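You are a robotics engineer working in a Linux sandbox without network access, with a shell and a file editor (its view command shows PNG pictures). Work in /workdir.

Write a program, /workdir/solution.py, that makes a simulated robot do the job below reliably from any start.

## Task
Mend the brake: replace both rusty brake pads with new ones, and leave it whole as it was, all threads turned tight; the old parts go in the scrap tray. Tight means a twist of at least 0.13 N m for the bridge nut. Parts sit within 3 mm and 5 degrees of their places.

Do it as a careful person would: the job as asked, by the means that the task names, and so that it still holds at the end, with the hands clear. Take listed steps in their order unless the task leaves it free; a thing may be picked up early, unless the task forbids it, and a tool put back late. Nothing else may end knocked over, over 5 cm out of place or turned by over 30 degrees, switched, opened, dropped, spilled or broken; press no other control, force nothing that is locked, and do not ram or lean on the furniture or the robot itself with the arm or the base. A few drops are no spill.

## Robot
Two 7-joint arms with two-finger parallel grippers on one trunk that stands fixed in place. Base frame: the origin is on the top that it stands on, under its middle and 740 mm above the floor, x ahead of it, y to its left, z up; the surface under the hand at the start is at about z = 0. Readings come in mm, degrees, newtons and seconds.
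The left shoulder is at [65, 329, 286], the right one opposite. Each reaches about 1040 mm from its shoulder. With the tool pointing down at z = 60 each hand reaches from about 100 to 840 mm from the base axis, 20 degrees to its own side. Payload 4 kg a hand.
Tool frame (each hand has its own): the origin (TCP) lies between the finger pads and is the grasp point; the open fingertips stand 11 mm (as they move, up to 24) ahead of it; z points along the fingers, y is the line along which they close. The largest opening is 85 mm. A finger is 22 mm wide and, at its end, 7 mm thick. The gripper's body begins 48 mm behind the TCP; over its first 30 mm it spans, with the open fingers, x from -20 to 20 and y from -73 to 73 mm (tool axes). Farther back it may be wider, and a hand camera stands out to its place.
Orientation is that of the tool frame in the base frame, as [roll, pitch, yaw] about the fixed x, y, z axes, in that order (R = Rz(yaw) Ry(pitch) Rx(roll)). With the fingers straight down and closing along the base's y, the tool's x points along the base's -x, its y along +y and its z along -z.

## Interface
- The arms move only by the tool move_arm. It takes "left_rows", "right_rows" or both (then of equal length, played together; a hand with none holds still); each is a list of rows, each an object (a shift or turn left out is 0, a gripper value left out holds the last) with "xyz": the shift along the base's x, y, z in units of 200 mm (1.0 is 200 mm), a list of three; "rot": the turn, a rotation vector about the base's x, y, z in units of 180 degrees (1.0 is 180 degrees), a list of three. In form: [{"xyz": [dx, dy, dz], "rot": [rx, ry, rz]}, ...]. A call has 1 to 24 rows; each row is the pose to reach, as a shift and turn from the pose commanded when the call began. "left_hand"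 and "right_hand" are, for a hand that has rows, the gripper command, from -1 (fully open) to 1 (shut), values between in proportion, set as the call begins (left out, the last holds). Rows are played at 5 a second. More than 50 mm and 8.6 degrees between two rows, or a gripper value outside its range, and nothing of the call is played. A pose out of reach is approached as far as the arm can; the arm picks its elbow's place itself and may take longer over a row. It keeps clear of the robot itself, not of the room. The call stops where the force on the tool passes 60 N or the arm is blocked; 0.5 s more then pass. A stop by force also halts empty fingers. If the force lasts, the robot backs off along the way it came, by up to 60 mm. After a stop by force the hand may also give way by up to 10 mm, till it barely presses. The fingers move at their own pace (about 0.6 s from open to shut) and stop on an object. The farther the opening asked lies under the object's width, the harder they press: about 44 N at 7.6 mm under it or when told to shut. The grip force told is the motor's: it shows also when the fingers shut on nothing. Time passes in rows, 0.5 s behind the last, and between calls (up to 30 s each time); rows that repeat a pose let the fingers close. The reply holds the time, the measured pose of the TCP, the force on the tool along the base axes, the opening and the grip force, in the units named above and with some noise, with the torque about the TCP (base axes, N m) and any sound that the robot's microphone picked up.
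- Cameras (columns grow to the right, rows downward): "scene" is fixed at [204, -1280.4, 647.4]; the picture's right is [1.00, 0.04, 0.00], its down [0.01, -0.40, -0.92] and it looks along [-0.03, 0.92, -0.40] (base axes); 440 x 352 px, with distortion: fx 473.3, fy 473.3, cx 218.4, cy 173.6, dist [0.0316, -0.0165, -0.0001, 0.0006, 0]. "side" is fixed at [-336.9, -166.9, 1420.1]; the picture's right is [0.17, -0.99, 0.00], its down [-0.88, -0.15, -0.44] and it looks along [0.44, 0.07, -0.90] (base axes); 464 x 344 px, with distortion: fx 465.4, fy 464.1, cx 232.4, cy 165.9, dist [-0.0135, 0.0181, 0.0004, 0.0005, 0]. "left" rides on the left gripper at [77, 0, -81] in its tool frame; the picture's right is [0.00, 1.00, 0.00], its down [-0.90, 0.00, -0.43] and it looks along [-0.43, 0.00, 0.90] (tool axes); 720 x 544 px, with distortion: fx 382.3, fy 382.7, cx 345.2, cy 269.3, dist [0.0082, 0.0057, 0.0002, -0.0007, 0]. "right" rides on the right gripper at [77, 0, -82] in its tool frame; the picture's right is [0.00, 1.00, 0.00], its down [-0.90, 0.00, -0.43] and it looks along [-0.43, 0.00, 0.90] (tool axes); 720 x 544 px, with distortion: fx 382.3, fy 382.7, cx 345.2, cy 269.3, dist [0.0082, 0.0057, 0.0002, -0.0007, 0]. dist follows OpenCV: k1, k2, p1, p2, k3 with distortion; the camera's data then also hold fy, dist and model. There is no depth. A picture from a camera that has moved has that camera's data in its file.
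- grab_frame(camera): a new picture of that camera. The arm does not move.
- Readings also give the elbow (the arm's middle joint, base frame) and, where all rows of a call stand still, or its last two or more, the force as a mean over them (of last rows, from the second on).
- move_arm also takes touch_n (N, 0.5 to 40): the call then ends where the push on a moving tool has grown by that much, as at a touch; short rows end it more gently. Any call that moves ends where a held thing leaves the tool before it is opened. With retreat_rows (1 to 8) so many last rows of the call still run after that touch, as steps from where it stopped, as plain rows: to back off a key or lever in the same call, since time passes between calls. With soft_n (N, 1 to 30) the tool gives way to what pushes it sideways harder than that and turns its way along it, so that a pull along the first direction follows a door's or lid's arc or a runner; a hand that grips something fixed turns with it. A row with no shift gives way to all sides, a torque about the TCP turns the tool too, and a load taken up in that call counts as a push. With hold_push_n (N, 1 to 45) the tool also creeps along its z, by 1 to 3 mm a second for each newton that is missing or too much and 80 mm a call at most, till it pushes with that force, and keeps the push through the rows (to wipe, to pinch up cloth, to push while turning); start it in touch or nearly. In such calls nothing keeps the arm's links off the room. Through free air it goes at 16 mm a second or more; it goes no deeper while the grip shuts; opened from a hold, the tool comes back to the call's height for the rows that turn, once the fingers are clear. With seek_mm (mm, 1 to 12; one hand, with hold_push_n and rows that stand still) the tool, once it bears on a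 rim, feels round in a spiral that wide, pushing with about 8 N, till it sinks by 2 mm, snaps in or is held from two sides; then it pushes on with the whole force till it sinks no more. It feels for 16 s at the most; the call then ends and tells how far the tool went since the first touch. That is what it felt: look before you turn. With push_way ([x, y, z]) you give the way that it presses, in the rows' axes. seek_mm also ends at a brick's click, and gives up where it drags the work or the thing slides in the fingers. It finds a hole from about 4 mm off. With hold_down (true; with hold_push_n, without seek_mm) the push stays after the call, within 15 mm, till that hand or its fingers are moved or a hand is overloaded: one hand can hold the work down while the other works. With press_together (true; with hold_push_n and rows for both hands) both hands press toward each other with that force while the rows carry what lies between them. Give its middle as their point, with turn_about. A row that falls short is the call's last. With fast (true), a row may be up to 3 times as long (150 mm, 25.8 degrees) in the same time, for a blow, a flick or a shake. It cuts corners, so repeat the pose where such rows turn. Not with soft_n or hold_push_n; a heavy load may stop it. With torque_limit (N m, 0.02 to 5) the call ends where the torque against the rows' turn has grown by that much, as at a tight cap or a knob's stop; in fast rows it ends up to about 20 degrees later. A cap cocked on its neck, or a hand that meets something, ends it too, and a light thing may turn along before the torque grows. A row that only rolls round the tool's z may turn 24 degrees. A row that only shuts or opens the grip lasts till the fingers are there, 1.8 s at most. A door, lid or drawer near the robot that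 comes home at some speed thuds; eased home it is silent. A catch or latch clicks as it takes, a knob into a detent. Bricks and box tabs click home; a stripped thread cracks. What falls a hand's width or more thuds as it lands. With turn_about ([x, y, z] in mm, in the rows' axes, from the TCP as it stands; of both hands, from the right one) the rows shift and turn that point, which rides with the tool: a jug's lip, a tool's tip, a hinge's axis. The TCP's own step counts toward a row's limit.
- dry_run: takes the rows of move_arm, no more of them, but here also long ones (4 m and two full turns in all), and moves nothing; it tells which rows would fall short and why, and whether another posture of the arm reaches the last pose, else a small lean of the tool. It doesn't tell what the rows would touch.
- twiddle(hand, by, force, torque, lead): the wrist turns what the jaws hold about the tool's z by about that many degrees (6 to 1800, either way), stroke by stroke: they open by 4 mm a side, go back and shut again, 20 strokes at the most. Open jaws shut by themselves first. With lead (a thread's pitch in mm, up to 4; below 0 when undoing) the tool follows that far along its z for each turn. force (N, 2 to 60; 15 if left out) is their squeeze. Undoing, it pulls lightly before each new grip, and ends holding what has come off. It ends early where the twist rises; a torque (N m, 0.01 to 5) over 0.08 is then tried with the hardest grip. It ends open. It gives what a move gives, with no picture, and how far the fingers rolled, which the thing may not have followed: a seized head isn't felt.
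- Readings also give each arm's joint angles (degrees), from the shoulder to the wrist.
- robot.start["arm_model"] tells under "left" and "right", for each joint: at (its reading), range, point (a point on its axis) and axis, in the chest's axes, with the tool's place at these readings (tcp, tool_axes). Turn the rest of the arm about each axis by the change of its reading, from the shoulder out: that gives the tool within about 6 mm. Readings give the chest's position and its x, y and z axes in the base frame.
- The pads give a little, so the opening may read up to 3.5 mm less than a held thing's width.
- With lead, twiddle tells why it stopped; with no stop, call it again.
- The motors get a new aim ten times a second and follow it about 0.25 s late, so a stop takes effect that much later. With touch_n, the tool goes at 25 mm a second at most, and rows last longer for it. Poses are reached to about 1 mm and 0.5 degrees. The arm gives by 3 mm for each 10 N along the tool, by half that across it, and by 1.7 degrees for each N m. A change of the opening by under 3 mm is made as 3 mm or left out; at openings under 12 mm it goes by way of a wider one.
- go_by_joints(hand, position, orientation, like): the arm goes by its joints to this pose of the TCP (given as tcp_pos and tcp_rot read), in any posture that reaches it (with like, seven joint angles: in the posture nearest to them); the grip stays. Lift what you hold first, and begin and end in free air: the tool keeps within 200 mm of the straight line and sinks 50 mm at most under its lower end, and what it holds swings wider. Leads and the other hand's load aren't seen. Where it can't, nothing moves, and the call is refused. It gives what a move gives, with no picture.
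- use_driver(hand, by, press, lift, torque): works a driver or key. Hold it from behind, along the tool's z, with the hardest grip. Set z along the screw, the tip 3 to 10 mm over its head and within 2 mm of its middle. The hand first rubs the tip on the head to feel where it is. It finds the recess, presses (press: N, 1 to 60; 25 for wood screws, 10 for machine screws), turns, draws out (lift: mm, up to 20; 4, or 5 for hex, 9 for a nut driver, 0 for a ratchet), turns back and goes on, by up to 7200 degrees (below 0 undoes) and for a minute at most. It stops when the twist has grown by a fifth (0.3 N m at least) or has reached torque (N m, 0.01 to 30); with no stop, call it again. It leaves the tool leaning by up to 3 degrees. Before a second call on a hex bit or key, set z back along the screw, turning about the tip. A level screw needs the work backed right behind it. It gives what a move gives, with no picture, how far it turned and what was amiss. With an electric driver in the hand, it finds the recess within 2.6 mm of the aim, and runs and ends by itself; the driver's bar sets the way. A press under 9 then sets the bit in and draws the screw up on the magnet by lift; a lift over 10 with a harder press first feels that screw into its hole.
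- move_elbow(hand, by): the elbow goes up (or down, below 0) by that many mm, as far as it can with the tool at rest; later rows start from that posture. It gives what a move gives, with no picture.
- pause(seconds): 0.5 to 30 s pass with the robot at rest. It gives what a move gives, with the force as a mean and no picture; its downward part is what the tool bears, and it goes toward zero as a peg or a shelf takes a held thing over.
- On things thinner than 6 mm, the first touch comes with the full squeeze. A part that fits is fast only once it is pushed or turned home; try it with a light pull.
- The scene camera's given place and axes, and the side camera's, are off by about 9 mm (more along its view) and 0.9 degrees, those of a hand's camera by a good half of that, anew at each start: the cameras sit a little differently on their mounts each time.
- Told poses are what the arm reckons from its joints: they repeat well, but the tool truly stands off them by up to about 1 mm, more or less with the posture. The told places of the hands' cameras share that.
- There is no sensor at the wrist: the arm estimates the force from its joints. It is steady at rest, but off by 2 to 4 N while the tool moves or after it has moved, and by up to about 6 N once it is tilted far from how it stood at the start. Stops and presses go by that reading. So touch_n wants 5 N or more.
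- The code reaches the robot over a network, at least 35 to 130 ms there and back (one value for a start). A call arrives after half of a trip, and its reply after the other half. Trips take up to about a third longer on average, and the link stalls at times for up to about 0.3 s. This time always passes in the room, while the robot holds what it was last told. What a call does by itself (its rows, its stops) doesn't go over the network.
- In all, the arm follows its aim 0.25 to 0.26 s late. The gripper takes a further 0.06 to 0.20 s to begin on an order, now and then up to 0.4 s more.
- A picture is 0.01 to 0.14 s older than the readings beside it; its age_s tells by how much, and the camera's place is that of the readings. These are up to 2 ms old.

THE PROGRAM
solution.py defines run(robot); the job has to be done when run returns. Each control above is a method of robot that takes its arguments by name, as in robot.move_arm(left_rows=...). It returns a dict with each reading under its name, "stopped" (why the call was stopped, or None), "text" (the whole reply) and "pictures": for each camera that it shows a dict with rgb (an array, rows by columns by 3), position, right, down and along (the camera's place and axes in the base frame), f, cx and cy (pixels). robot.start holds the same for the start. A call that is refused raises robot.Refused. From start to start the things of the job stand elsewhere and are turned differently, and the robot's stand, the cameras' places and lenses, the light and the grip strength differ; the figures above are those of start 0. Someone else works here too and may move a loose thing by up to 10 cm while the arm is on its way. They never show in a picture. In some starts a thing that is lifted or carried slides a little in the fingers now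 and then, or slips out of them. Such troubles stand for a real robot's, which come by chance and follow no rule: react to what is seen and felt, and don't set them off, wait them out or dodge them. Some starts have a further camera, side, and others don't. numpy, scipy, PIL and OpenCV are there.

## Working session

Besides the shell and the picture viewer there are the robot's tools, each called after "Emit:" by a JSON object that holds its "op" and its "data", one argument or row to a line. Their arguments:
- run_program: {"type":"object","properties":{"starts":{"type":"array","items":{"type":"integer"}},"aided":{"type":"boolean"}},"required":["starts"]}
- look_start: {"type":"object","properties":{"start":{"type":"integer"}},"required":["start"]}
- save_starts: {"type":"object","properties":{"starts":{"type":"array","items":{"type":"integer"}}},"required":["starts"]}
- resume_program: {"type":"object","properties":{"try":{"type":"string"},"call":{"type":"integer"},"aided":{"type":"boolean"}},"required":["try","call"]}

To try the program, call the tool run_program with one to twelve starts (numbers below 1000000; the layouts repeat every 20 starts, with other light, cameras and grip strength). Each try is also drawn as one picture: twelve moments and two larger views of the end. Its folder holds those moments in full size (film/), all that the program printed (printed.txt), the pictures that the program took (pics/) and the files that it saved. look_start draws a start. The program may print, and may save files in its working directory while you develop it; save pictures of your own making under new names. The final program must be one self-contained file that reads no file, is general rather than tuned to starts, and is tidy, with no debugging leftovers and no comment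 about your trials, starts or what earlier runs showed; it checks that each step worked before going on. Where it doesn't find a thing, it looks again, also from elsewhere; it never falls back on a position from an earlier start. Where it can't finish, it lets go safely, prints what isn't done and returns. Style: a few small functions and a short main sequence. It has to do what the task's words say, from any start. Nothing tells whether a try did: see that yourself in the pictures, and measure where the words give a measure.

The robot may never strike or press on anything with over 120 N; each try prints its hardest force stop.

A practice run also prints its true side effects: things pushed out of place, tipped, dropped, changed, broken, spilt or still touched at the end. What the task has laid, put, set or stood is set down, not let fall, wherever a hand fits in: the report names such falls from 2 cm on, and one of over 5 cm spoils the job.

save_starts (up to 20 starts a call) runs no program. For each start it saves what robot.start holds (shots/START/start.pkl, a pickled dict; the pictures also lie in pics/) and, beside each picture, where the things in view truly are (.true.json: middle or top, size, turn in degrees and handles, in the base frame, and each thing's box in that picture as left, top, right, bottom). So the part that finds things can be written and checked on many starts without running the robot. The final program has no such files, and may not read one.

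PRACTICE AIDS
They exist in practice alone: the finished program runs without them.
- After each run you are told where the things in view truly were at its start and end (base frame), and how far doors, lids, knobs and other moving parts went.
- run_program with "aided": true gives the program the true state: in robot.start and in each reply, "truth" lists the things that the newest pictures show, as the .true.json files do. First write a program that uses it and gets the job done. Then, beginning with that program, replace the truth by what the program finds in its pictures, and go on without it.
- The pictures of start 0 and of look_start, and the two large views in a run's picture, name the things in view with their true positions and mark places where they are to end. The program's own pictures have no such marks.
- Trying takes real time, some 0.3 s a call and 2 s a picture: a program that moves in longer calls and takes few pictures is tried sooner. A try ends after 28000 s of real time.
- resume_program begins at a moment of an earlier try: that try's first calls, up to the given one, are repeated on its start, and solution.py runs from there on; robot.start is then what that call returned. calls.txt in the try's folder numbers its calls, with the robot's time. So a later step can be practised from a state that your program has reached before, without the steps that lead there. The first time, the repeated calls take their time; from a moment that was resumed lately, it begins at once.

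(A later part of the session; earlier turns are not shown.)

```bash
cd /workdir; ls; wc -l src/*; cat build.sh; cat src/z_dev.py
```

```text
aided.py
build.sh
collect_tail.py
crop.py
dev.py
ev.py
final.py
lib0.py
lib1.py
mont.py
pics
pr.sh
probe1.py
probe2.py
runs
shots
showfit.py
slips.py
slips2.py
solution.py
src
src_v1
src_v2
start0
sub.py
t1.py
t10.py
t11.py
t12.py
t13.py
t14.py
t15.py
t16.py
t17.py
t18.py
t19.py
t2.py
t20.py
t21.py
t22.py
t23.py
t24.py
t25.py
t26.py
t27.py
t28.py
t29.py
t3.py
t4.py
t5.py
t6.py
t7.py
t8.py
t9.py
tq.py
tr.sh
v
   81 src/a_geom.py
  243 src/b_shapes.py
  141 src/c_fit.py
  118 src/d_find.py
  173 src/e_arm.py
  291 src/f_bench.py
  418 src/g_job.py
  144 src/z_dev.py
 1609 total
cd /workdir; cat src/[a-g]_*.py > final.py; if [ "$1" = final ]; then cp final.py solution.py; else cat final.py src/z_dev.py > solution.py; fi; python3 -c "import ast;ast.parse(open('solution.py').read())"; wc -l solution.py


# ======== development logging only
import pickle as _pk, time as _tm, traceback as _tb, sys as _sys
_DROP = 0
_TEST = 'flip'
_LOG = dict(views=[], fits=[], events=[])
_ST = dict(truth=None, t=0, n=0, drop=None)
_F = open('trace.txt', 'w')
_print = print
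def _say(*a): _print(f"{_ST['t']:.0f} #{_ST['n']}", *a, file=_F, flush=True)
def print(*a):
    _say('**', *a); _TEST or _print(f"{_ST['t']:.0f}", *a)
_NAMES = {'brake': 'brake stand', 'bridge': 'black caliper bridge', 'clip': 'pad retainer clip', 'rusty pad': 'rusty brake pad', 'new pad': 'new brake pad'}
def _ri(part, pose): return [r is part.rest_of(pose) for r in part.rests].index(True)
def _err(part, pose):
    L = [t for t in _ST['truth'] or [] if t['name'] == _NAMES.get(part.name, part.name)]
    if not L or pose is None: return ''
    pts = corners(part.shape); c = place(pose, (pts.min(0) + pts.max(0)) / 2)
    t = min(L, key=lambda t: norm(np.array(t['centre']) - c)); k = _ri(part, pose)
    return f"err {np.round(c - t['centre'], 1)} " + (f"rest{k}" if k else f"{wrap(yaw_of(pose) - t['yaw'] - 30 * (part.shape is NUT), part.rests[0].period):.1f}") + (f" TILT {t['tilt']}" if t['tilt'] > 1 else '')
def _rel(b, pose): return np.round((inv(b.stand.pose) @ pose)[:3, 3]).astype(int)
class _Rob:
    def __init__(s, r): s.r = r; s.start = r.start; s.Refused = r.Refused
    def __getattr__(s, k):
        def f(**kw):
            try: r = getattr(s.r, k)(**kw)
            except s.r.Refused as e:
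                _say('REFUSED', k, e); raise
            _ST['n'] += 1
            if _TEST and _ST['t'] > 2600: raise SystemError('too long')
            if r.get('truth') is not None: _ST['truth'] = r['truth']; _watch(r['truth'])
            if 't' in r: _ST['t'] = r['t']
            extra = [l for l in r['text'].split('\n') if not l.startswith(('left_', 'right_', 't:', 'chest', 'left j', 'right j')) and 'as was asked' not in l and 'so far' not in l]
            if k != 'grab_frame' and extra and 'every row' not in extra[0]: _say('  dry' if k == 'dry_run' else '  !!', ' | '.join(extra).replace('the commanded pose is now the measured one', '')[:200])
            _LOG['events'].append(dict(n=_ST['n'], k=k, kw={a: (b if 'rows' not in a else (len(b), b[-1])) for a, b in kw.items()}, r={a: b for a, b in r.items() if a not in ('pictures', 'truth', 'text')}))
            if k == 'grab_frame': _ST['pic'] = {a: b for a, b in r['pictures'][kw['camera']].items() if a != 'rgb'}
            return r
        return f
def _wrap(cls, name, after):
    old = globals()[name] if cls is None else getattr(cls, name)
    def new(*a, **k):
        r = old(*a, **k); after(r, *a, **k); return r
    new.__name__ = name
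    if cls is None: globals()[name] = new
    else: setattr(cls, name, new)
def _look(v, arm):
    b = _ST['bench']; v.n = _ST['n']; _ST['qs'] = {}
    _LOG['views'].append(dict(n=v.n, side=arm.side, T=arm.pose, w=arm.opening, mount=arm.mount, cam=_ST['pic'], truth=_ST['truth'], t=_ST['t'], tag=_ST.get('step'),
        parts=[(p.known, None if p.offset is None else p.pose, 'stand' if p.holder is b.stand else 'arm' if p.holder else None) for p in b.parts]))
_wrap(Arm, 'look', _look)
_wrap(Bench, '__init__', lambda r, b, rob: _ST.update(bench=b))
_wrap(Bench, 'match', lambda r, b, view, part, *a, **k: _ST['qs'].setdefault(part.name, []).append(round(r[0], 2)))
def _q(part): return f"q{max(_ST['qs'].get(part.name, [0])):.2f}"
_track = Bench.track
def _tr(b, view, part, **k):
    try: _track(b, view, part, **k)
    finally: _say(f"  fit {part.name} z{view.tool[2,3]:.0f}", _q(part), f'lead {part.lead:.2f}', _err(part, part.pose))
Bench.track = _tr
_wrap(Bench, 'sits', lambda r, b, v, part: _say('  sits', part.name, r, _ST['qs'][part.name], _err(part, part.pose)))
_wrap(Bench, 'search', lambda r, b, v, part, near, reach, *a: reach > 200 and _say(f"  search {part.name} at {_rel(b, v.tool) if b.stand.offset is not None else ''}", [(round(s, 2), _err(part, p)[4:]) for s, p in r[:2]]))
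_wrap(Bench, 'measure', lambda r, b, part, near: _say(f"measure {part.name} {r[0]:.2f} tilt {part.tilt(r[1]):.0f}", _rel(b, r[1]), _err(part, r[1])))
_wrap(Bench, 'calibrate', lambda r, b: _say('calibrated', b.arm.side, np.round(step_of(b.arm.mount), 2), _err(b.stand, b.stand.pose)))
_wrap(None, 'choose', lambda r, b, part, *a, **k: _say('choose', b.arm.side, part.name, f'w{r[0].width:.0f} rest{_ri(part, part.pose)}>{_ri(part, r[1])} lean {lean_of(part.pose @ r[0].pose):.0f}>{lean_of(r[1] @ r[0].pose):.0f}', 'twist', round(b.arm.twist(part.pose @ r[0].pose)), round(b.arm.twist(r[1] @ r[0].pose)), _rel(b, part.pose), _rel(b, r[1]), f'cpu {_tm.process_time():.0f}'))
def _took(r, b, part, *a):
    _say('  took', part.name, b.arm.opening, b.arm.read('force')); _ST['drop'] = None
    if _ST['rng'].random() < _DROP: _ST['drop'] = _ST['rng'].uniform(25, 260)
    if _ST.get('armed') and part.upright: _ST['armed'] = False; _ST['drop'] = _ST['rng'].uniform(45, 240)
_wrap(None, 'take', _took)
_wrap(None, 'insert', lambda r, b, part, *a: _say('inserted', part.name, round(part.pose[2, 3], 1), b.arm.read('force')))
_wrap(None, 'tighten', lambda r, arm, *a: _say('  tighten', r, arm.read('wrist_torque')[2], arm.pose[2, 3]))
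_load = Bench.track_load
def _tl(b, v):
    p = b.arm.load; before = p.offset; _load(b, v)
    _say('  load', p.name, _q(p), np.round(step_of(inv(before) @ p.offset), 1), _err(p, p.pose))
Bench.track_load = _tl
_SEEN = {}
def _watch(T):
    for t in T:
        if t['name'] in ('brake stand', 'scrap tray', 'slotted pad block', 'black spin-on filter', 'caliper paint can', 'brake leaflet'):
            if t['name'] in _SEEN and norm(np.subtract(_SEEN[t['name']], t['centre'])) > 4: _say('MOVED', t['name'], _SEEN[t['name']], t['centre'], t['yaw'])
            _SEEN[t['name']] = t['centre']
_play = Arm.play
def _pl(arm, steps, opening=None, **limits):
    if arm.load and _ST['drop'] is not None and opening is None:
        way = np.cumsum(norm(np.diff([np.zeros(3)] + [s[:3] for s in steps], axis=0), axis=1))
        if way[-1] > _ST['drop'] and 'hold_push_n' not in limits:
            k = int(np.searchsorted(way, _ST['drop'])); _ST['drop'] = None; part, arm.load = arm.load, None; w = arm.opening
            _play(arm, steps[:k + 1], **limits); _say('INJECTED DROP', part.name, _rel(_ST['bench'], part.pose))
            ahead = [s - steps[k] for s in steps[k + 1:k + 3]] or [np.zeros(6)]
            _play(arm, ahead + ahead[-1:], w + 10); part.lose(); _play(arm, [np.zeros(6)], 0)
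            raise Trouble(f'the {part.name} was dropped for the test')
        _ST['drop'] -= way[-1]
    return _play(arm, steps, opening, **limits)
Arm.play = _pl
_attempt, _run = attempt, run
def attempt(bench, step, *args):
    _ST['step'] = step.__name__ + ' ' + getattr(args[0], 'name', '') if args else step.__name__
    _say('=====', _ST['step'], f'cpu {_tm.process_time():.0f}'); return _attempt(bench, step, *args)
def _loose(b, nut, seat):
    hold, s = fetch(b, nut, seat)
    insert(b, nut, s); release(b.arm, nut); b.seat(nut, s)
def _test(rob):
    b = Bench(rob); out = []
    def do(drop, step, *a):
        _ST['armed'] = drop; t = _ST['t']; ok = attempt(b, step, *a)
        if drop or not ok: out.append(f"{step.__name__[:5]}@{t:.0f}+{_ST['t'] - t:.0f}" + ' FAIL' * (not ok))
        if not ok or _ST['t'] > 1800: raise Trouble('stuck')
    try:
        do(0, Bench.use, b.arms[0]); do(0, Bench.find, b.tray); do(0, remove_nut, b.nuts[0])
        if _TEST == 'flip':
            def flip(b, nut):
                b.find(nut); survey(b)
                if nut.upright:
                    t = moved((0, 0, 0, 0, 55, 0)); move(b, nut, laid_out(nut, free_spots(b, nut), above(t, -place(t, corners(NUT))[:, 2].min()))); b.find(nut); survey(b)
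                tell_ends(b, nut); H = nut.rests[1].holds; keep = H[:]
                H[:] = [h._replace(pose=inv(nut.rests[1].pose) @ h.pose) for h in holds(0, 5, 2, 19.8, ALONG, SLANTS)]
                try: move(b, nut, laid_out(nut, free_spots(b, nut), nut.rests[2].pose), 100)
                finally: H[:] = keep
                if not nut.upside_down: raise Trouble('not yet flipped')
            for i in range(2):
                do(0, flip, b.nuts[0]); b.nuts[0].lose(); do(0, _loose, b.nuts[0], at(STUDS[0], 0, NUT_FREE))
                if not i: do(0, remove_nut, b.nuts[0])
        elif _TEST == 'nut':
            for i in range(5): do(1, _loose, b.nuts[0], at(STUDS[i % 2 * 0], 0, NUT_FREE)); do(1, remove_nut, b.nuts[0])
            do(0, _loose, b.nuts[0], at(STUDS[0], 0, NUT_FREE))
        else: do(0, remove_nut, b.nuts[1])
        if _TEST == 'bar':
            for i in range(2): do(1, park, b.bridge); do(1, mount, b.bridge, BRIDGE_SEAT)
            do(0, park, b.bridge)
            for i in range(4): do(1, park, b.clip); do(1, mount, b.clip, CLIP_SEAT)
        if _TEST == 'pad':
            for p in b.new_pads: do(0, Bench.find, p)
            do(0, park, b.bridge); do(0, park, b.clip)
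            for p, s in zip(b.old_pads, PAD_SEATS): do(1, scrap, p); do(0, mount, p, s); do(1, scrap, p)
            for p, s in zip(b.new_pads, PAD_SEATS): do(1, mount, p, s)
    except Trouble: pass
    _print(' '.join(out))
def run(robot):
    np.set_printoptions(suppress=True, linewidth=200, legacy='1.25') if np.__version__ >= '2' else np.set_printoptions(suppress=True, linewidth=200)
    _ST['rng'] = np.random.default_rng(int(robot.start['pictures']['left']['rgb'].sum()))
    try: (_test if _TEST else _run)(_Rob(robot))
    except Exception: _say(_tb.format_exc()); _print(_tb.format_exc()[-600:])
    finally: _pk.dump(_LOG, open('log.pkl', 'wb'))
```

```bash
cd /workdir; cat src/a_geom.py src/b_shapes.py
```

```text
"""Mend the brake: strip the caliper, swap both pads, and build it up again.

Lengths are in mm and angles in degrees. Poses are 4 x 4 matrices. The brake's
frame lies on the table between the studs, x along the bridge, y toward the
bracket. A part's frame lies in the middle of its underside.
"""
import itertools
from collections import namedtuple
from functools import lru_cache

import cv2
import numpy as np
from scipy.ndimage import map_coordinates
from scipy.spatial import ConvexHull
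from scipy.spatial.transform import Rotation

inv, norm = np.linalg.inv, np.linalg.norm


class Trouble(Exception):
    """A step did not work."""


class Missing(Trouble):
    """A thing was sought everywhere in vain."""


# ---------------------------------------------------------------- poses

def wrap(angle, period=360):
    return (angle + period / 2) % period - period / 2


def moved(step):
    """The pose for a shift and a rotation vector, six numbers."""
    pose = np.eye(4)
    pose[:3, :3] = cv2.Rodrigues(np.radians(np.array(step[3:], float)))[0]
    pose[:3, 3] = step[:3]
    return pose


def step_of(pose):
    return np.r_[pose[:3, 3], Rotation.from_matrix(pose[:3, :3]).as_rotvec(degrees=True)]


def at(x=0, y=0, z=0, yaw=0):
    return moved((x, y, z, 0, 0, yaw))


def tool(x, y, z, heading=0, lean=0):
    """The tool pointing down, its camera toward heading, leaning about its closing line."""
    return at(x, y, z, heading) @ moved((0, 0, 0, 180, 0, 0)) @ moved((0, 0, 0, 0, lean, 0))


def nudged(pose, frame, step):
    """The pose after a step that is given in another frame's axes."""
    return frame @ moved(step) @ inv(frame) @ pose


def above(pose, height):
    return at(z=height) @ pose


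def yaw_of(pose):
    return np.degrees(np.arctan2(pose[1, 0], pose[0, 0]))


def heading_of(pose):
    return np.degrees(np.arctan2(pose[0, 1], -pose[1, 1]))


def lean_of(pose):
    return np.degrees(np.arccos(min(1, abs(pose[2, 2]))))


def apart(a, b):
    return norm(a[:2, 3] - b[:2, 3])


def place(pose, points):
    return np.asarray(points, float) @ pose[:3, :3].T + pose[:3, 3]


# ---------------------------------------------------------------- shapes

TINTS = {'red': (1, -.5, -.5), 'blue': (-.8, 0, .8), 'yellow': (.4, .4, -.8),
         'black': (-.4, -.4, -.4), 'not red': (-1, .5, .5)}


class Solid:
    """A convex piece. If it is drawn, its outline is sought where its tint falls off, or else at any edge.

    A face that glints is drawn only while it is turned up.
    """

    def __init__(self, points, colour=None, drawn=True, glints=False):
        self.points, self.colour, self.drawn, self.glints = np.array(points, float), colour, drawn, glints
        self.tint = (.4, .4, .4) if glints else TINTS.get(colour, (0, 0, 0))
        self.flat = np.ptp(self.points, axis=0).min() == 0
        self.planes = None if self.flat else np.unique(ConvexHull(self.points).equations.round(4), axis=0)

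    def holds_any(self, points):
        return not self.flat and (points @ self.planes[:, :3].T + self.planes[:, 3] < -1).all(1).any()

    def showing(self, pose):
        """The corners of the faces that show its colour. Steep faces of steel mirror what is round them instead."""
        if self.colour != 'steel':
            return self.points
        if self.flat:
            axis = np.ptp(self.points, axis=0).argmin()
            return self.points if pose[2, axis] * np.sign(self.points[0, axis] - 1) > .4 else []
        faces = self.planes[self.planes[:, :3] @ pose[2, :3] > .4]
        return self.points[(np.abs(self.points @ faces[:, :3].T + faces[:, 3]) < .1).any(1)]


def box(xs, ys, zs):
    return list(itertools.product(xs, ys, zs))


def ring(radius, z, x=0, y=0, sides=20):
    return [(x + radius * np.cos(a), y + radius * np.sin(a), z) for a in np.arange(sides) * 2 * np.pi / sides]


def corners(shape):
    return np.vstack([solid.points for solid in shape])


def gripper_shape(opening):
    w = opening / 2
    tip = np.sqrt(57.15 ** 2 - (w - 5) ** 2) - 32.1
    return [Solid(np.array(points) * (1, side, 1)) for side in (-1, 1) for points in (
        box((-11, 11), (w, w + 7), (tip, tip - 38)) + box((-8, 8), [w + 16], (tip - 8, tip - 38)),
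        box((-14, 14), (w + 2, w + 25), [tip - 33]) + box((-20, 20), (5, 75), [-60]))]


@lru_cache
def hand_points(opening):
    """Points all over the fingers, the camera and the wrist."""
    pieces = [solid.points for solid in gripper_shape(opening)]
    pieces += [box((55, 95), (-18, 18), (-115, -75)), box((-20, 20), (-65, 65), (-60, -85)),
               box((-65, -30), (-20, 20), (-85, -130)), box((30, 80), (-50, 50), (-165, -205)),
               ring(45, -85, sides=8) + ring(50, -360, sides=8)]
    return np.vstack([np.linspace(a, b, 4) for piece in pieces for a, b in itertools.combinations(piece, 2)])


def pad_shape(colour):
    return [Solid(box((-30, 30), (-7, -2), (0, 40)), colour), Solid(box((-12, 12), (-7, -2), (40, 68)), colour),
            Solid(box((-27, 27), (-2, 7), (2, 38)))]


WRIST = (0, 0, -309)
STUDS = (-47, 47)
STAND = [Solid(box((-61.5, 61.5), (-41.3, 41.3), (104, 153.8)), 'red'),
         Solid(box((-30.8, 30.8), (-19.6, 19.6), [154]), 'not red'),
         Solid(box((-110.2, 110.2), (-70.2, 80.2), (0, 7.5)), 'black'),
         Solid(box((-41, 41), (42, 56), (0, 140)), 'black', drawn=False),
         Solid(box((-72, 72), (-5, 5), (25, 125)), 'steel', drawn=False),
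         *[Solid(ring(7, 7, x, 46, 8) + ring(7, 14, x, 46, 8), 'steel', drawn=False) for x in (-56, 56)],
         *[Solid(ring(4, 154, x) + ring(4, 179, x) + ring(3.3, 180, x), 'steel') for x in STUDS]]
BRIDGE = [Solid(box((-62, 62), (-11, 11), (0, 12)), 'black'), *[Solid(ring(5, 12, x)) for x in STUDS]]
CLIP = [Solid(box((-78, 78), (-10, 10), (0, 2)), 'steel'), Solid(box((-78, 78), [10], (0, 2)), 'steel', glints=True),
        *[Solid(box((s * 76, s * 78), (-10, 10), (0, 20)), 'steel') for s in (-1, 1)],
        *[Solid(box((s * 76, s * 78), [10], (2, 20)), 'steel', glints=True) for s in (-1, 1)],
        *[Solid(ring(5, 2, x)) for x in STUDS]]
NUT = [Solid(ring(9.9, 0, sides=6) + ring(9.9, 20.5, sides=6)), Solid(box((-4.95, 4.95), [8.6], (.5, 20)), 'steel'),
       Solid(ring(9.9, 20.5, sides=6), 'steel'), Solid(ring(9.9, 0, sides=6), 'steel', glints=True),
       Solid(ring(7, 19, sides=12) + ring(5.5, 22, sides=12) + ring(2, 24, sides=12), 'steel', drawn=False)]
TRAY = [Solid([p for x, y, _ in box((-75, 75), (-55, 55), [0])
               for p in ring(10, 35, x, y, 8) + ring(5, 0, x, y, 8)], 'yellow')]
TRAY_WALLS = [Solid(box(xs, ys, (0, 35))) for s in (-1, 1)
              for xs, ys in (((s * 79, s * 85), (-65, 65)), ((-85, 85), (s * 59, s * 65)))]

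NUT_SEATS = [at(x, 0, 168) for x in STUDS]
PAD_SEATS = [at(0, -12, 111), at(0, 12, 111, 180)]
CLIP_SEAT, BRIDGE_SEAT = at(z=154), at(z=156)
NUT_FREE = 175.5


# ---------------------------------------------------------------- parts, and the ways to hold them

Rest = namedtuple('Rest', 'pose period holds')
ACROSS, ALONG = (0, 180), (90, 270)
LEANS, SLANTS = (0, -15, 15, -30, 30), (0, -20, 20, -40, 40, -50, 50)
PLAY = 12


class Hold(namedtuple('Hold', 'pose width spare', defaults=[False])):
    @property
    def opening(self):
        return self.width + (PLAY / 2 if self.spare else PLAY)


def holds(x, y, floor, width, headings, leans=(0,)):
    """Tool poses with the fingertips at x and y and their lowest corner at the height floor."""
    return [Hold(tool(x, y, floor + 11 * (np.cos(slant) + abs(np.sin(slant))), heading, lean) @ at(z=-13), width)
            for heading in headings for lean, slant in zip(leans, np.radians(leans))]


def spare_holds(xs, *details):
    """Holds that get a part out of a tight place but are not fit for its seat."""
    return [hold._replace(spare=True) for x in xs for hold in holds(x, *details)]


class Part:
    """A thing of the job. It lies on the table (no holder), in the tray, sits on the stand, or rides in a hand.

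    Its rests are the ways in which it can lie, upright first. Each is given by its roll, the turn after which
    it looks the same again, and the holds that take it there. Its seat guides it over its depth. Its lead
    tells how far the views favour its pose over the one turned end for end.
    """

    def __init__(self, name, colour, shape, *rests, depth=0, body=None):
        self.name, self.colour, self.shape, self.depth, self.body = name, colour, shape, depth, body or shape
        self.holder, self.offset, self.seat, self.known, self.lead, self.missed = None, None, None, False, 0, []
        self.rolls = [rest[0] for rest in rests]
        self.rests = [Rest(pose, period, [hold._replace(pose=inv(pose) @ hold.pose) for hold in grips])
                      for pose, (_, period, grips) in zip(map(self.rolled, self.rolls), rests)]
        self.low, self.high = corners(shape).min(0), corners(shape).max(0)
        self.size = (self.high - self.low).max()
        self.movable, self.long = bool(self.rests[0].holds), self.size > 100

    def rolled(self, roll, pitch=0):
        """The pose in which the part, turned so, touches the floor, centred unless it is upright."""
        pose = moved((0, 0, 0, roll, 0, 0)) @ moved((0, 0, 0, 0, pitch, 0))
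        ys, zs = place(pose, corners(self.shape[:3]))[:, 1], place(pose, corners(self.shape))[:, 2]
        return at(0, -(ys.min() + ys.max()) / 2 * (roll != 0), -zs.min()) @ pose

    def tumbles(self):
        """Ways to lie askew."""
        pitches = (0, -15, 15) if self.long else (0, -30, 30, -60, 60, -90, 90)
        rolls = range(min(self.rolls), max(self.rolls) + 1, 30)
        return [Rest(self.rolled(roll, pitch), 360, []) for roll in rolls for pitch in pitches]

    def meets(self, points):
        points = place(inv(self.pose), points)
        points = points[((points > self.low) & (points < self.high)).all(1)]
        return any(solid.holds_any(points) for solid in self.body)

    @property
    def pose(self):
        return self.offset if self.holder is None else self.holder.pose @ self.offset

    def put(self, pose, holder=None):
        self.holder, self.offset, self.known = holder, pose if holder is None else inv(holder.pose) @ pose, True

    def lose(self):
        self.put(self.pose)
        self.known, self.lead = False, .05

    def rest_of(self, pose):
        return max(self.rests, key=lambda rest: rest.pose[2, :3] @ pose[2, :3])

    @property
    def rest(self):
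        return self.rest_of(self.pose)

    @property
    def upright(self):
        return self.rest is self.rests[0]

    @property
    def upside_down(self):
        return self.pose[2, 2] < -.7

    def tilt(self, pose):
        return lean_of(pose @ inv(self.rest_of(pose).pose))

    @property
    def level(self):
        return self.tilt(self.pose) < 3

    @property
    def holds(self):
        return [hold for rest in self.rests if rest is self.rest or self.tilt(self.pose) > 20 for hold in rest.holds]

    def base(self, pose):
        """The level frame right under the part in this pose."""
        under = pose @ inv(self.rest_of(pose).pose)
        return at(*under[:3, 3], yaw_of(under))

    def either_way(self, pose):
        """This pose and, unless that is the same, the one turned end for end about the part's main piece."""
        middle = at(*place(pose, corners(self.shape[:2]).mean(0)))
        return [pose, nudged(pose, middle, (0, 0, 0, 0, 0, 180))][:1 + (self.rest_of(pose).period == 360)]

    def same(self, pose, other):
        """Whether the part lies about alike in these two poses."""
        steps = [step_of(inv(pose) @ alike) for alike in self.turns(other)]
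        return any(norm(step[:3]) < 12 and norm(step[3:]) < 40 for step in steps)

    def turns(self, pose):
        """All poses in which the upright part looks as it does in this one."""
        return [pose @ at(yaw=yaw) for yaw in range(0, 360, self.rests[0].period)]


def make_nut():
    flats = range(0, 360, 60)
    standing = holds(0, 0, 3.5, 17, flats) + spare_holds([0], 0, 9, 17, flats, (0, -25, 25))
    lying = holds(0, -8, 2, 19.8, ALONG, SLANTS) + holds(0, -2.5, 2, 24, ACROSS, LEANS)
    lying += spare_holds((-5, 5), -2.5, 2, 24, ACROSS) + spare_holds([0], -1, 2, 29, range(45, 360, 90), LEANS)
    bore_up = holds(0, 0, 9, 17, flats, (0, -25, 25))
    return Part('bridge nut', 'steel', NUT, (0, 60, standing), (90, 360, lying), (180, 60, bore_up), depth=4.5)


def make_bridge():
    flat = holds(-27, 0, 2, 22, [0]) + holds(27, 0, 2, 22, [180]) + spare_holds((-50, 0, 50), 0, 2, 22, ACROSS, LEANS)
    on_edge = holds(0, 0, 13, 12, ACROSS) + spare_holds((-50, 0, 50), 0, 11, 12, ACROSS, LEANS)
    return Part('bridge', 'black', BRIDGE, (0, 180, flat), (90, 180, on_edge), depth=24)


def make_clip():
    flat = holds(-74, 0, 1.3, 20, [0]) + holds(74, 0, 1.3, 20, [180])
    flat += spare_holds((-74, 74), 0, 5, 20, ACROSS, LEANS) + spare_holds((-77, 77), 0, 5, 2, ALONG, LEANS)
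    on_edge = holds(0, 9, 13, 2, ACROSS) + spare_holds((-30, 0, 30, -60, 60), 9, 11, 2, ACROSS, LEANS)
    arched = holds(0, 0, 13, 20, ACROSS) + spare_holds((-70, -35, 35, 70), 0, 11, 20, ACROSS, LEANS)
    return Part('clip', 'steel', CLIP, (0, 180, flat), (90, 360, on_edge), (180, 180, arched), depth=26)


def make_pad(name, colour):
    standing = holds(0, -4.5, 47, 5, ACROSS, (*LEANS, -60, 60, -90, 90)) + holds(0, -4.5, 47, 24, ALONG, LEANS)
    lying = [(90 * s, 360, holds(0, -26 * s, floor, 24, ALONG, SLANTS) + spare_holds([0], 14 * s, 2, 60, ALONG, SLANTS)
              + spare_holds([0], 0, floor, 68, ACROSS, SLANTS) + spare_holds((-25, 25), 14 * s, 2, 40, ACROSS, SLANTS))
             for s, floor in ((1, 1.2), (-1, 2))]
    return Part(name, colour, pad_shape(colour), (0, 360, standing), *lying, depth=43)
```

```bash
cd /workdir; cat src/c_fit.py src/d_find.py
```

```text
# ---------------------------------------------------------------- fitting shapes to pictures

class View:
    """A picture of a hand camera, with the tool's pose and the things that may hide others."""

    def __init__(self, picture, arm):
        self.rgb = cv2.GaussianBlur(picture['rgb'].astype(np.float32), (0, 0), 0.8)
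        self.focus = np.array([picture['f'], picture.get('fy', picture['f'])])
        self.centre = np.array([picture['cx'], picture['cy']])
        self.dist = np.array(picture.get('dist', np.zeros(5)), float)
        self.arm, self.tool = arm, arm.pose
        self.hiders, self.masks = [(gripper_shape(arm.opening), self.tool)], None

    @property
    def camera(self):
        return self.tool @ self.arm.mount

    def project(self, points, camera=None):
        p = place(inv(self.camera if camera is None else camera), points)
        x, y = p[:, :2].T / np.maximum(p[:, 2], 1)
        k1, k2, p1, p2 = self.dist[:4]
        rr = np.minimum(x * x + y * y, 4)
        gain = 1 + k1 * rr + k2 * rr * rr + 2 * (p1 * y + p2 * x)
        return np.c_[x * gain + p2 * rr, y * gain + p1 * rr] * self.focus + self.centre

    def on_level(self, pixels, z):
        """Where the rays through these pixels meet the height z."""
        matrix = np.c_[np.diag([*self.focus, 0])[:, :2], [*self.centre, 1]]
        flat = cv2.undistortPoints(np.array(pixels, float).reshape(-1, 1, 2), matrix, self.dist)[:, 0]
        rays, eye = np.c_[flat, np.ones(len(flat))] @ self.camera[:3, :3].T, self.camera[:3, 3]
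        return eye + rays * ((z - eye[2]) / np.minimum(rays[:, 2], -1e-3))[:, None]

    def shows(self, pixels, margin=3):
        return np.all((pixels > margin) & (pixels < np.array(self.rgb.shape[1::-1]) - 1 - margin), axis=-1)

    def colours(self, pixels):
        where = np.moveaxis(pixels, -1, 0)[::-1]
        return np.stack([map_coordinates(self.rgb[..., c], where, order=1, mode='nearest') for c in range(3)], -1)

    def mask(self, colour):
        self.masks = self.masks or colour_masks(self.rgb)
        return self.masks[colour]

    def hidden(self, points, solids, pose, margin):
        points, eye = place(inv(pose), points), place(inv(pose), self.camera[:3, 3])
        result = np.zeros(len(points), bool)
        for planes in (s.planes for s in solids if not s.flat):
            start = points @ planes[:, :3].T + planes[:, 3] - margin
            slope = (eye - points) @ planes[:, :3].T + 1e-9
            enter = np.where(slope < 0, -start / slope, 0).max(1).clip(0)
            result |= enter < np.where(slope > 0, -start / slope, 1).min(1).clip(None, 1)
        return result

    def outline(self, shape, pose):
        """The shape's visible outline: points in its own frame, outward normals in the picture, tints."""
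        found = []
        for solid in (s for s in shape if (len(s.showing(pose)) if s.glints else s.drawn)):
            pixels = self.project(place(pose, solid.points))
            loop = cv2.convexHull(pixels.astype(np.float32), returnPoints=False)[:, 0]
            sides = np.roll(pixels[loop], -1, 0) - pixels[loop]
            lengths = norm(sides, axis=1) + 1e-9
            count = int(np.clip(lengths.sum() / 3, 8, 160))
            along = (np.arange(count) + .5) * lengths.sum() / count
            i = np.searchsorted(lengths.cumsum(), along)
            share = ((lengths.cumsum()[i] - along) / lengths[i])[:, None]
            points = solid.points[loop[i]] * share + solid.points[np.roll(loop, -1)[i]] * (1 - share)
            world = place(pose, points)
            seen = self.shows(self.project(world))
            seen &= ~self.hidden(world, [s for s in shape if s is not solid], pose, -.2 if solid.flat else .2)
            nearer = world + (self.camera[:3, 3] - world) * .015
            for solids, where in self.hiders:
                seen &= ~self.hidden(nearer, solids, where, .8)
            normals = sides[i][:, ::-1] * (1, -1) / lengths[i, None]
            found.append(np.c_[points, normals, np.tile(solid.tint, (count, 1))][seen])
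        return np.split(np.vstack(found), (3, 5), axis=1)

    def contrast(self, pixels, normals, tints, gap=1.0):
        """How sharply the tint falls off across the outline at these pixels."""
        fall = self.colours(pixels - gap * normals) - self.colours(pixels + gap * normals)
        return np.where(tints.any(-1), (fall * tints).sum(-1), norm(fall, axis=-1) * .6)

    def edges(self, shape, pose, reach):
        """Outline points with the edge found within reach pixels of each, and how clear it is."""
        points, normals, tints = self.outline(shape, pose)
        offsets = np.arange(-reach - .5, reach + .6, .5)
        pixels = self.project(place(pose, points))
        rise = self.contrast(pixels[:, None] + offsets[:, None] * normals[:, None], normals[:, None], tints[:, None])
        before, here, after = rise[:, :-2], rise[:, 1:-1], rise[:, 2:]
        clear = np.where((here >= before) & (here > after), saturate(here), 0)
        i, k = np.arange(len(points)), (clear * np.exp(-.5 * (offsets[1:-1] / reach) ** 2)).argmax(1)
        shift = offsets[k + 1] + (.25 * (after - before) / (2 * here - before - after + 1e-6))[i, k].clip(-.25, .25)
        return points, normals, pixels + shift[:, None] * normals, clear[i, k]


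def saturate(contrast):
    return np.maximum(contrast - 4, 0) / (np.maximum(contrast - 4, 0) + 8)


def sweep(view, shape, pose, frame, spans):
    """The pose, within these spans of the frame's axes, whose outline lies best on edges."""
    points, normals, tints = (a[::1 + len(a) // 120] for a in view.outline(shape, pose))
    if len(points) < 8:
        return pose
    pixels, spans = view.project(place(pose, points)), np.array(spans)
    free = np.flatnonzero(spans)
    rates = np.array([view.project(place(nudged(pose, frame, np.eye(6)[k]), points)) - pixels for k in free])
    counts = (np.abs(rates).mean(1).max(1) * spans[free] / 1.5).clip(1, 8).astype(int)
    steps = np.array(list(itertools.product(*[np.linspace(-1, 1, 2 * n + 1) for n in counts])))
    scores = saturate(view.contrast(pixels + np.tensordot(steps * spans[free], rates, 1), normals, tints, 1.5))
    best = np.zeros(6)
    best[free] = steps[(scores.mean(1) - .03 * (steps ** 2).sum(1)).argmax()]
    return nudged(pose, frame, best * spans)


def fit(views, shape, pose, frame, spread, mount_spread=(0,) * 6, starts=None):
    """Refine a pose, and the camera's mount if asked; give the share of its outline that lies on edges, and it."""
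    arm = views[0].arm
    scale, origin, mount = np.r_[spread, mount_spread], pose, arm.mount
    free, state = np.flatnonzero(scale), np.zeros(12)

    def misses(state):
        where, camera = nudged(origin, frame, state[:6]), mount @ moved(state[6:])
        return np.concatenate([((view.project(place(where, points), view.tool @ camera) - edge) * normals).sum(1)
                               for view, (points, normals, edge, _) in zip(views, matches)])

    for reach in (4, 4, 3, 2):
        matches = [view.edges(shape, start, reach) for view, start in zip(views, starts or [pose] * len(views))]
        clear = np.concatenate([match[3] for match in matches])
        if len(clear) < 12:
            return 0., pose
        miss, change = misses(state), np.zeros(len(free))
        rates = np.array([(misses(state + .05 * np.eye(12)[k]) - miss) / .05 for k in free]).T
        for width in np.geomspace(40 if starts else reach, reach / 4, 7):
            weighted = rates.T * clear / (1 + ((miss + rates @ change) / width) ** 2) ** 2 / 4
            change = -np.linalg.solve(weighted @ rates + np.diag(scale[free] ** -2.),
                                      weighted @ miss + state[free] / scale[free] ** 2)
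        state[free] += change
        pose, arm.mount, starts = nudged(origin, frame, state[:6]), mount @ moved(state[6:]), None
    return np.sum((np.abs(misses(state)) < 1) & (clear > .3)) / (len(clear) + 10), pose


# ---------------------------------------------------------------- finding things by their colour

def colour_masks(sharp):
    """The pixels of each colour. Green is the table's; steel is grey that stands out from what is round it."""
    rgb = cv2.GaussianBlur(sharp, (0, 0), 1) + 2
    around = cv2.medianBlur(rgb.clip(1, 255).astype(np.uint8), 71).astype(np.float32)
    r, g, b = np.moveaxis(rgb / rgb[..., 1:2], -1, 0)
    light = rgb[..., 1]
    greenish = (r < .96) & (b < .98) & (light > 50)
    table = np.median(np.dstack([r, light, b])[greenish], 0) if greenish.sum() > 500 else (.86, 125, .85)
    redder, bluer = r - table[0], b - table[2]
    green = (.7 * redder + .3 * bluer < .075) & (np.abs(.3 * redder - .7 * bluer) < .15) & (light > 25)
    bright = ~green & (light > 1.3 * around[..., 1])
    unlike = ~green & (np.abs(r - around[..., 0] / around[..., 1]) > .07) & (light > .7 * table[1])
    glint = sharp.mean(2) > 1.2 * np.maximum(cv2.medianBlur(sharp.mean(2).astype(np.uint8), 15), .8 * table[1])
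    return {'green': green & ~glint,
            'red': (r > 1.47) & (np.abs(1 - b) < .13 * r) & (r * light > 45),
            'rust': (r > 1.27) & (r < 1.8) & (b > .64) & (b < .88),
            'blue': (r < .76 * b) & (b > 1.18) & (b * light > 35),
            'yellow': (b < .47) & (r < 1.67) & (light > 45),
            'black': ~green & (r < 1.25) & (bluer > 0) & (light < .85 * table[1]),
            'pale': ~green & (r < 1.25) & (b > .8) & (b < 1.2) & (light > table[1]),
            'steel': (r < 1.35) & (b > .6) & (b < 1.3) & (bright | unlike | glint)}


def best(found):
    return sorted(found, key=lambda item: -item[0])


def paint(canvas, polygons, value):
    for pixels in polygons:
        cv2.fillConvexPoly(canvas, cv2.convexHull((pixels * 16).astype(np.int32)), value, shift=4)
    return canvas


def stencil(view, part, pose, scale):
    """Weights that reward a part's colour on it and punish it round it, and their corner in the scaled picture."""
    eye, layers = place(inv(pose), view.camera[:3, 3]), []
    for solid in sorted(part.shape, key=lambda solid: -norm(solid.points.mean(0) - eye)):
        alike = solid.colour == part.colour
        layers += [(solid.points, int(alike and not solid.flat)), (solid.showing(pose), 2)][:1 + alike]
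    layers = [(view.project(place(pose, points)) * scale, value) for points, value in layers if len(points)]
    own = np.vstack([pixels for pixels, value in layers if value == 2])
    corner = np.floor(own.min(0)) - 6
    canvas = np.zeros((own.max(0) - corner + 7).astype(int).clip(13, 200)[::-1], np.uint8)
    for pixels, value in layers:
        paint(canvas, [pixels - corner], value)
    inside = (canvas == 2).astype(np.float32)
    rim = cv2.dilate(inside, np.ones((9, 9))) * (cv2.dilate(canvas, np.ones((3, 3))) == 0)
    return inside / max(inside.sum(), 1) - rim / max(rim.sum(), 1), corner.astype(int)


def patches(view, colour):
    """The mask of a colour, undecided on known things of that colour; the size and middle of each patch in it."""
    known, eye = np.zeros(view.rgb.shape[:2], np.uint8), view.camera[:3, 3]
    pieces = [(place(pose, solid.points), solid.colour == colour or index == 0)
              for index, (shape, pose) in enumerate(view.hiders) for solid in shape
              if index == 0 or solid.colour in (colour, 'red', 'black')]
    for points, alike in sorted(pieces, key=lambda piece: -norm(piece[0].mean(0) - eye)):
        paint(known, [view.project(points)], int(alike))
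    mask = np.where(cv2.dilate(known, np.ones((3, 3))), .5, view.mask(colour)).astype(np.float32)
    joined = cv2.morphologyEx((mask == 1).astype(np.uint8), cv2.MORPH_CLOSE, np.ones((5, 5)))
    _, _, stats, centres = cv2.connectedComponentsWithStats(joined)
    return mask, stats[1:], centres[1:]


def guesses(view, part, rests, floor, wanted):
    """Rough poses of a part on a floor with their scores, one for each rest and each patch at a wanted place."""
    def slide(yaw):
        turn = at(z=floor, yaw=yaw) @ rest.pose
        pose = at(*(spot - place(turn, middle))[:2]) @ turn
        weights, corner = stencil(view, part, pose, scale)
        reach = int(span * scale * .6)
        left, top = (corner + 400 - reach).clip(0, np.array(small.shape[::-1]) - 300)
        area = small[top:top + weights.shape[0] + 2 * reach, left:left + weights.shape[1] + 2 * reach]
        _, score, _, offset = cv2.minMaxLoc(cv2.matchTemplate(area, weights, cv2.TM_CCORR))
        pixel = centre + (np.array(offset) - reach) / scale
        return score, at(*(view.on_level([pixel], spot[2])[0] - spot)[:2]) @ pose

    mask, stats, centres = patches(view, part.colour)
    points = corners([solid for solid in part.shape if solid.colour == part.colour])
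    middle, size, found = (points.min(0) + points.max(0)) / 2, np.ptp(points, axis=0).max(), []
    for rest, (stat, centre) in itertools.product(rests, zip(stats, centres)):
        spot = view.on_level([centre], floor + place(rest.pose, middle)[2])[0]
        span = size * view.focus[0] / norm(spot - view.camera[:3, 3])
        if .3 < stat[2:4].max() / span < 3 and stat[4] >= max(20, span ** 2 / 200) and wanted(spot):
            scale = min(1, 80 / span)
            small = np.pad(cv2.resize(mask, None, fx=scale, fy=scale, interpolation=cv2.INTER_AREA), 400,
                           constant_values=.5)
            rough = max(range(0, rest.period, 5 if part.long else 10), key=lambda yaw: slide(yaw)[0])
            turns = itertools.product(range(0, rest.period, 180), range(-2, 3))
            found.append(best(slide(rough + end + fine) for end, fine in turns)[0])
    return found


def cover(view, part, pose):
    """How well the part's colour in the picture agrees with this pose, up to 1. No bar has paper along its side."""
    weights, corner = stencil(view, part, pose, 1)
    size = np.array(weights.shape[::-1])
    own, pale = (cv2.getRectSubPix(mask.astype(np.float32), tuple(size), tuple(corner + (size - 1) / 2))
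                 for mask in (patches(view, part.colour)[0], view.mask('pale')))
    return (weights * own + weights.clip(None, 0) * pale * (part.long and part.movable)).sum()


def bore(view, pose):
    """How plainly a lying nut shows its dark bore where this pose has it; below zero if it is missing there."""
    eye = place(inv(pose), view.camera[:3, 3])
    light = np.median(view.colours(view.project(place(pose, ring(2.2, 0))))) / np.median(view.rgb[::8, ::8])
    return max(0, -eye[2] / norm(eye)) * max(-1, 1 - 2 * light)


def bore_on_top(view, pose):
    """How plainly a standing nut shows a flat face round a bore; below zero if it shows its dome."""
    face, middle = (view.colours(view.project(place(pose, ring(radius, 20.5 * (pose[2, 2] > 0))))).mean(1)
                    for radius in (6.8, 3))
    return (np.percentile(face, 20) - np.percentile(middle, 70)) / np.median(view.rgb[::8, ::8])
```

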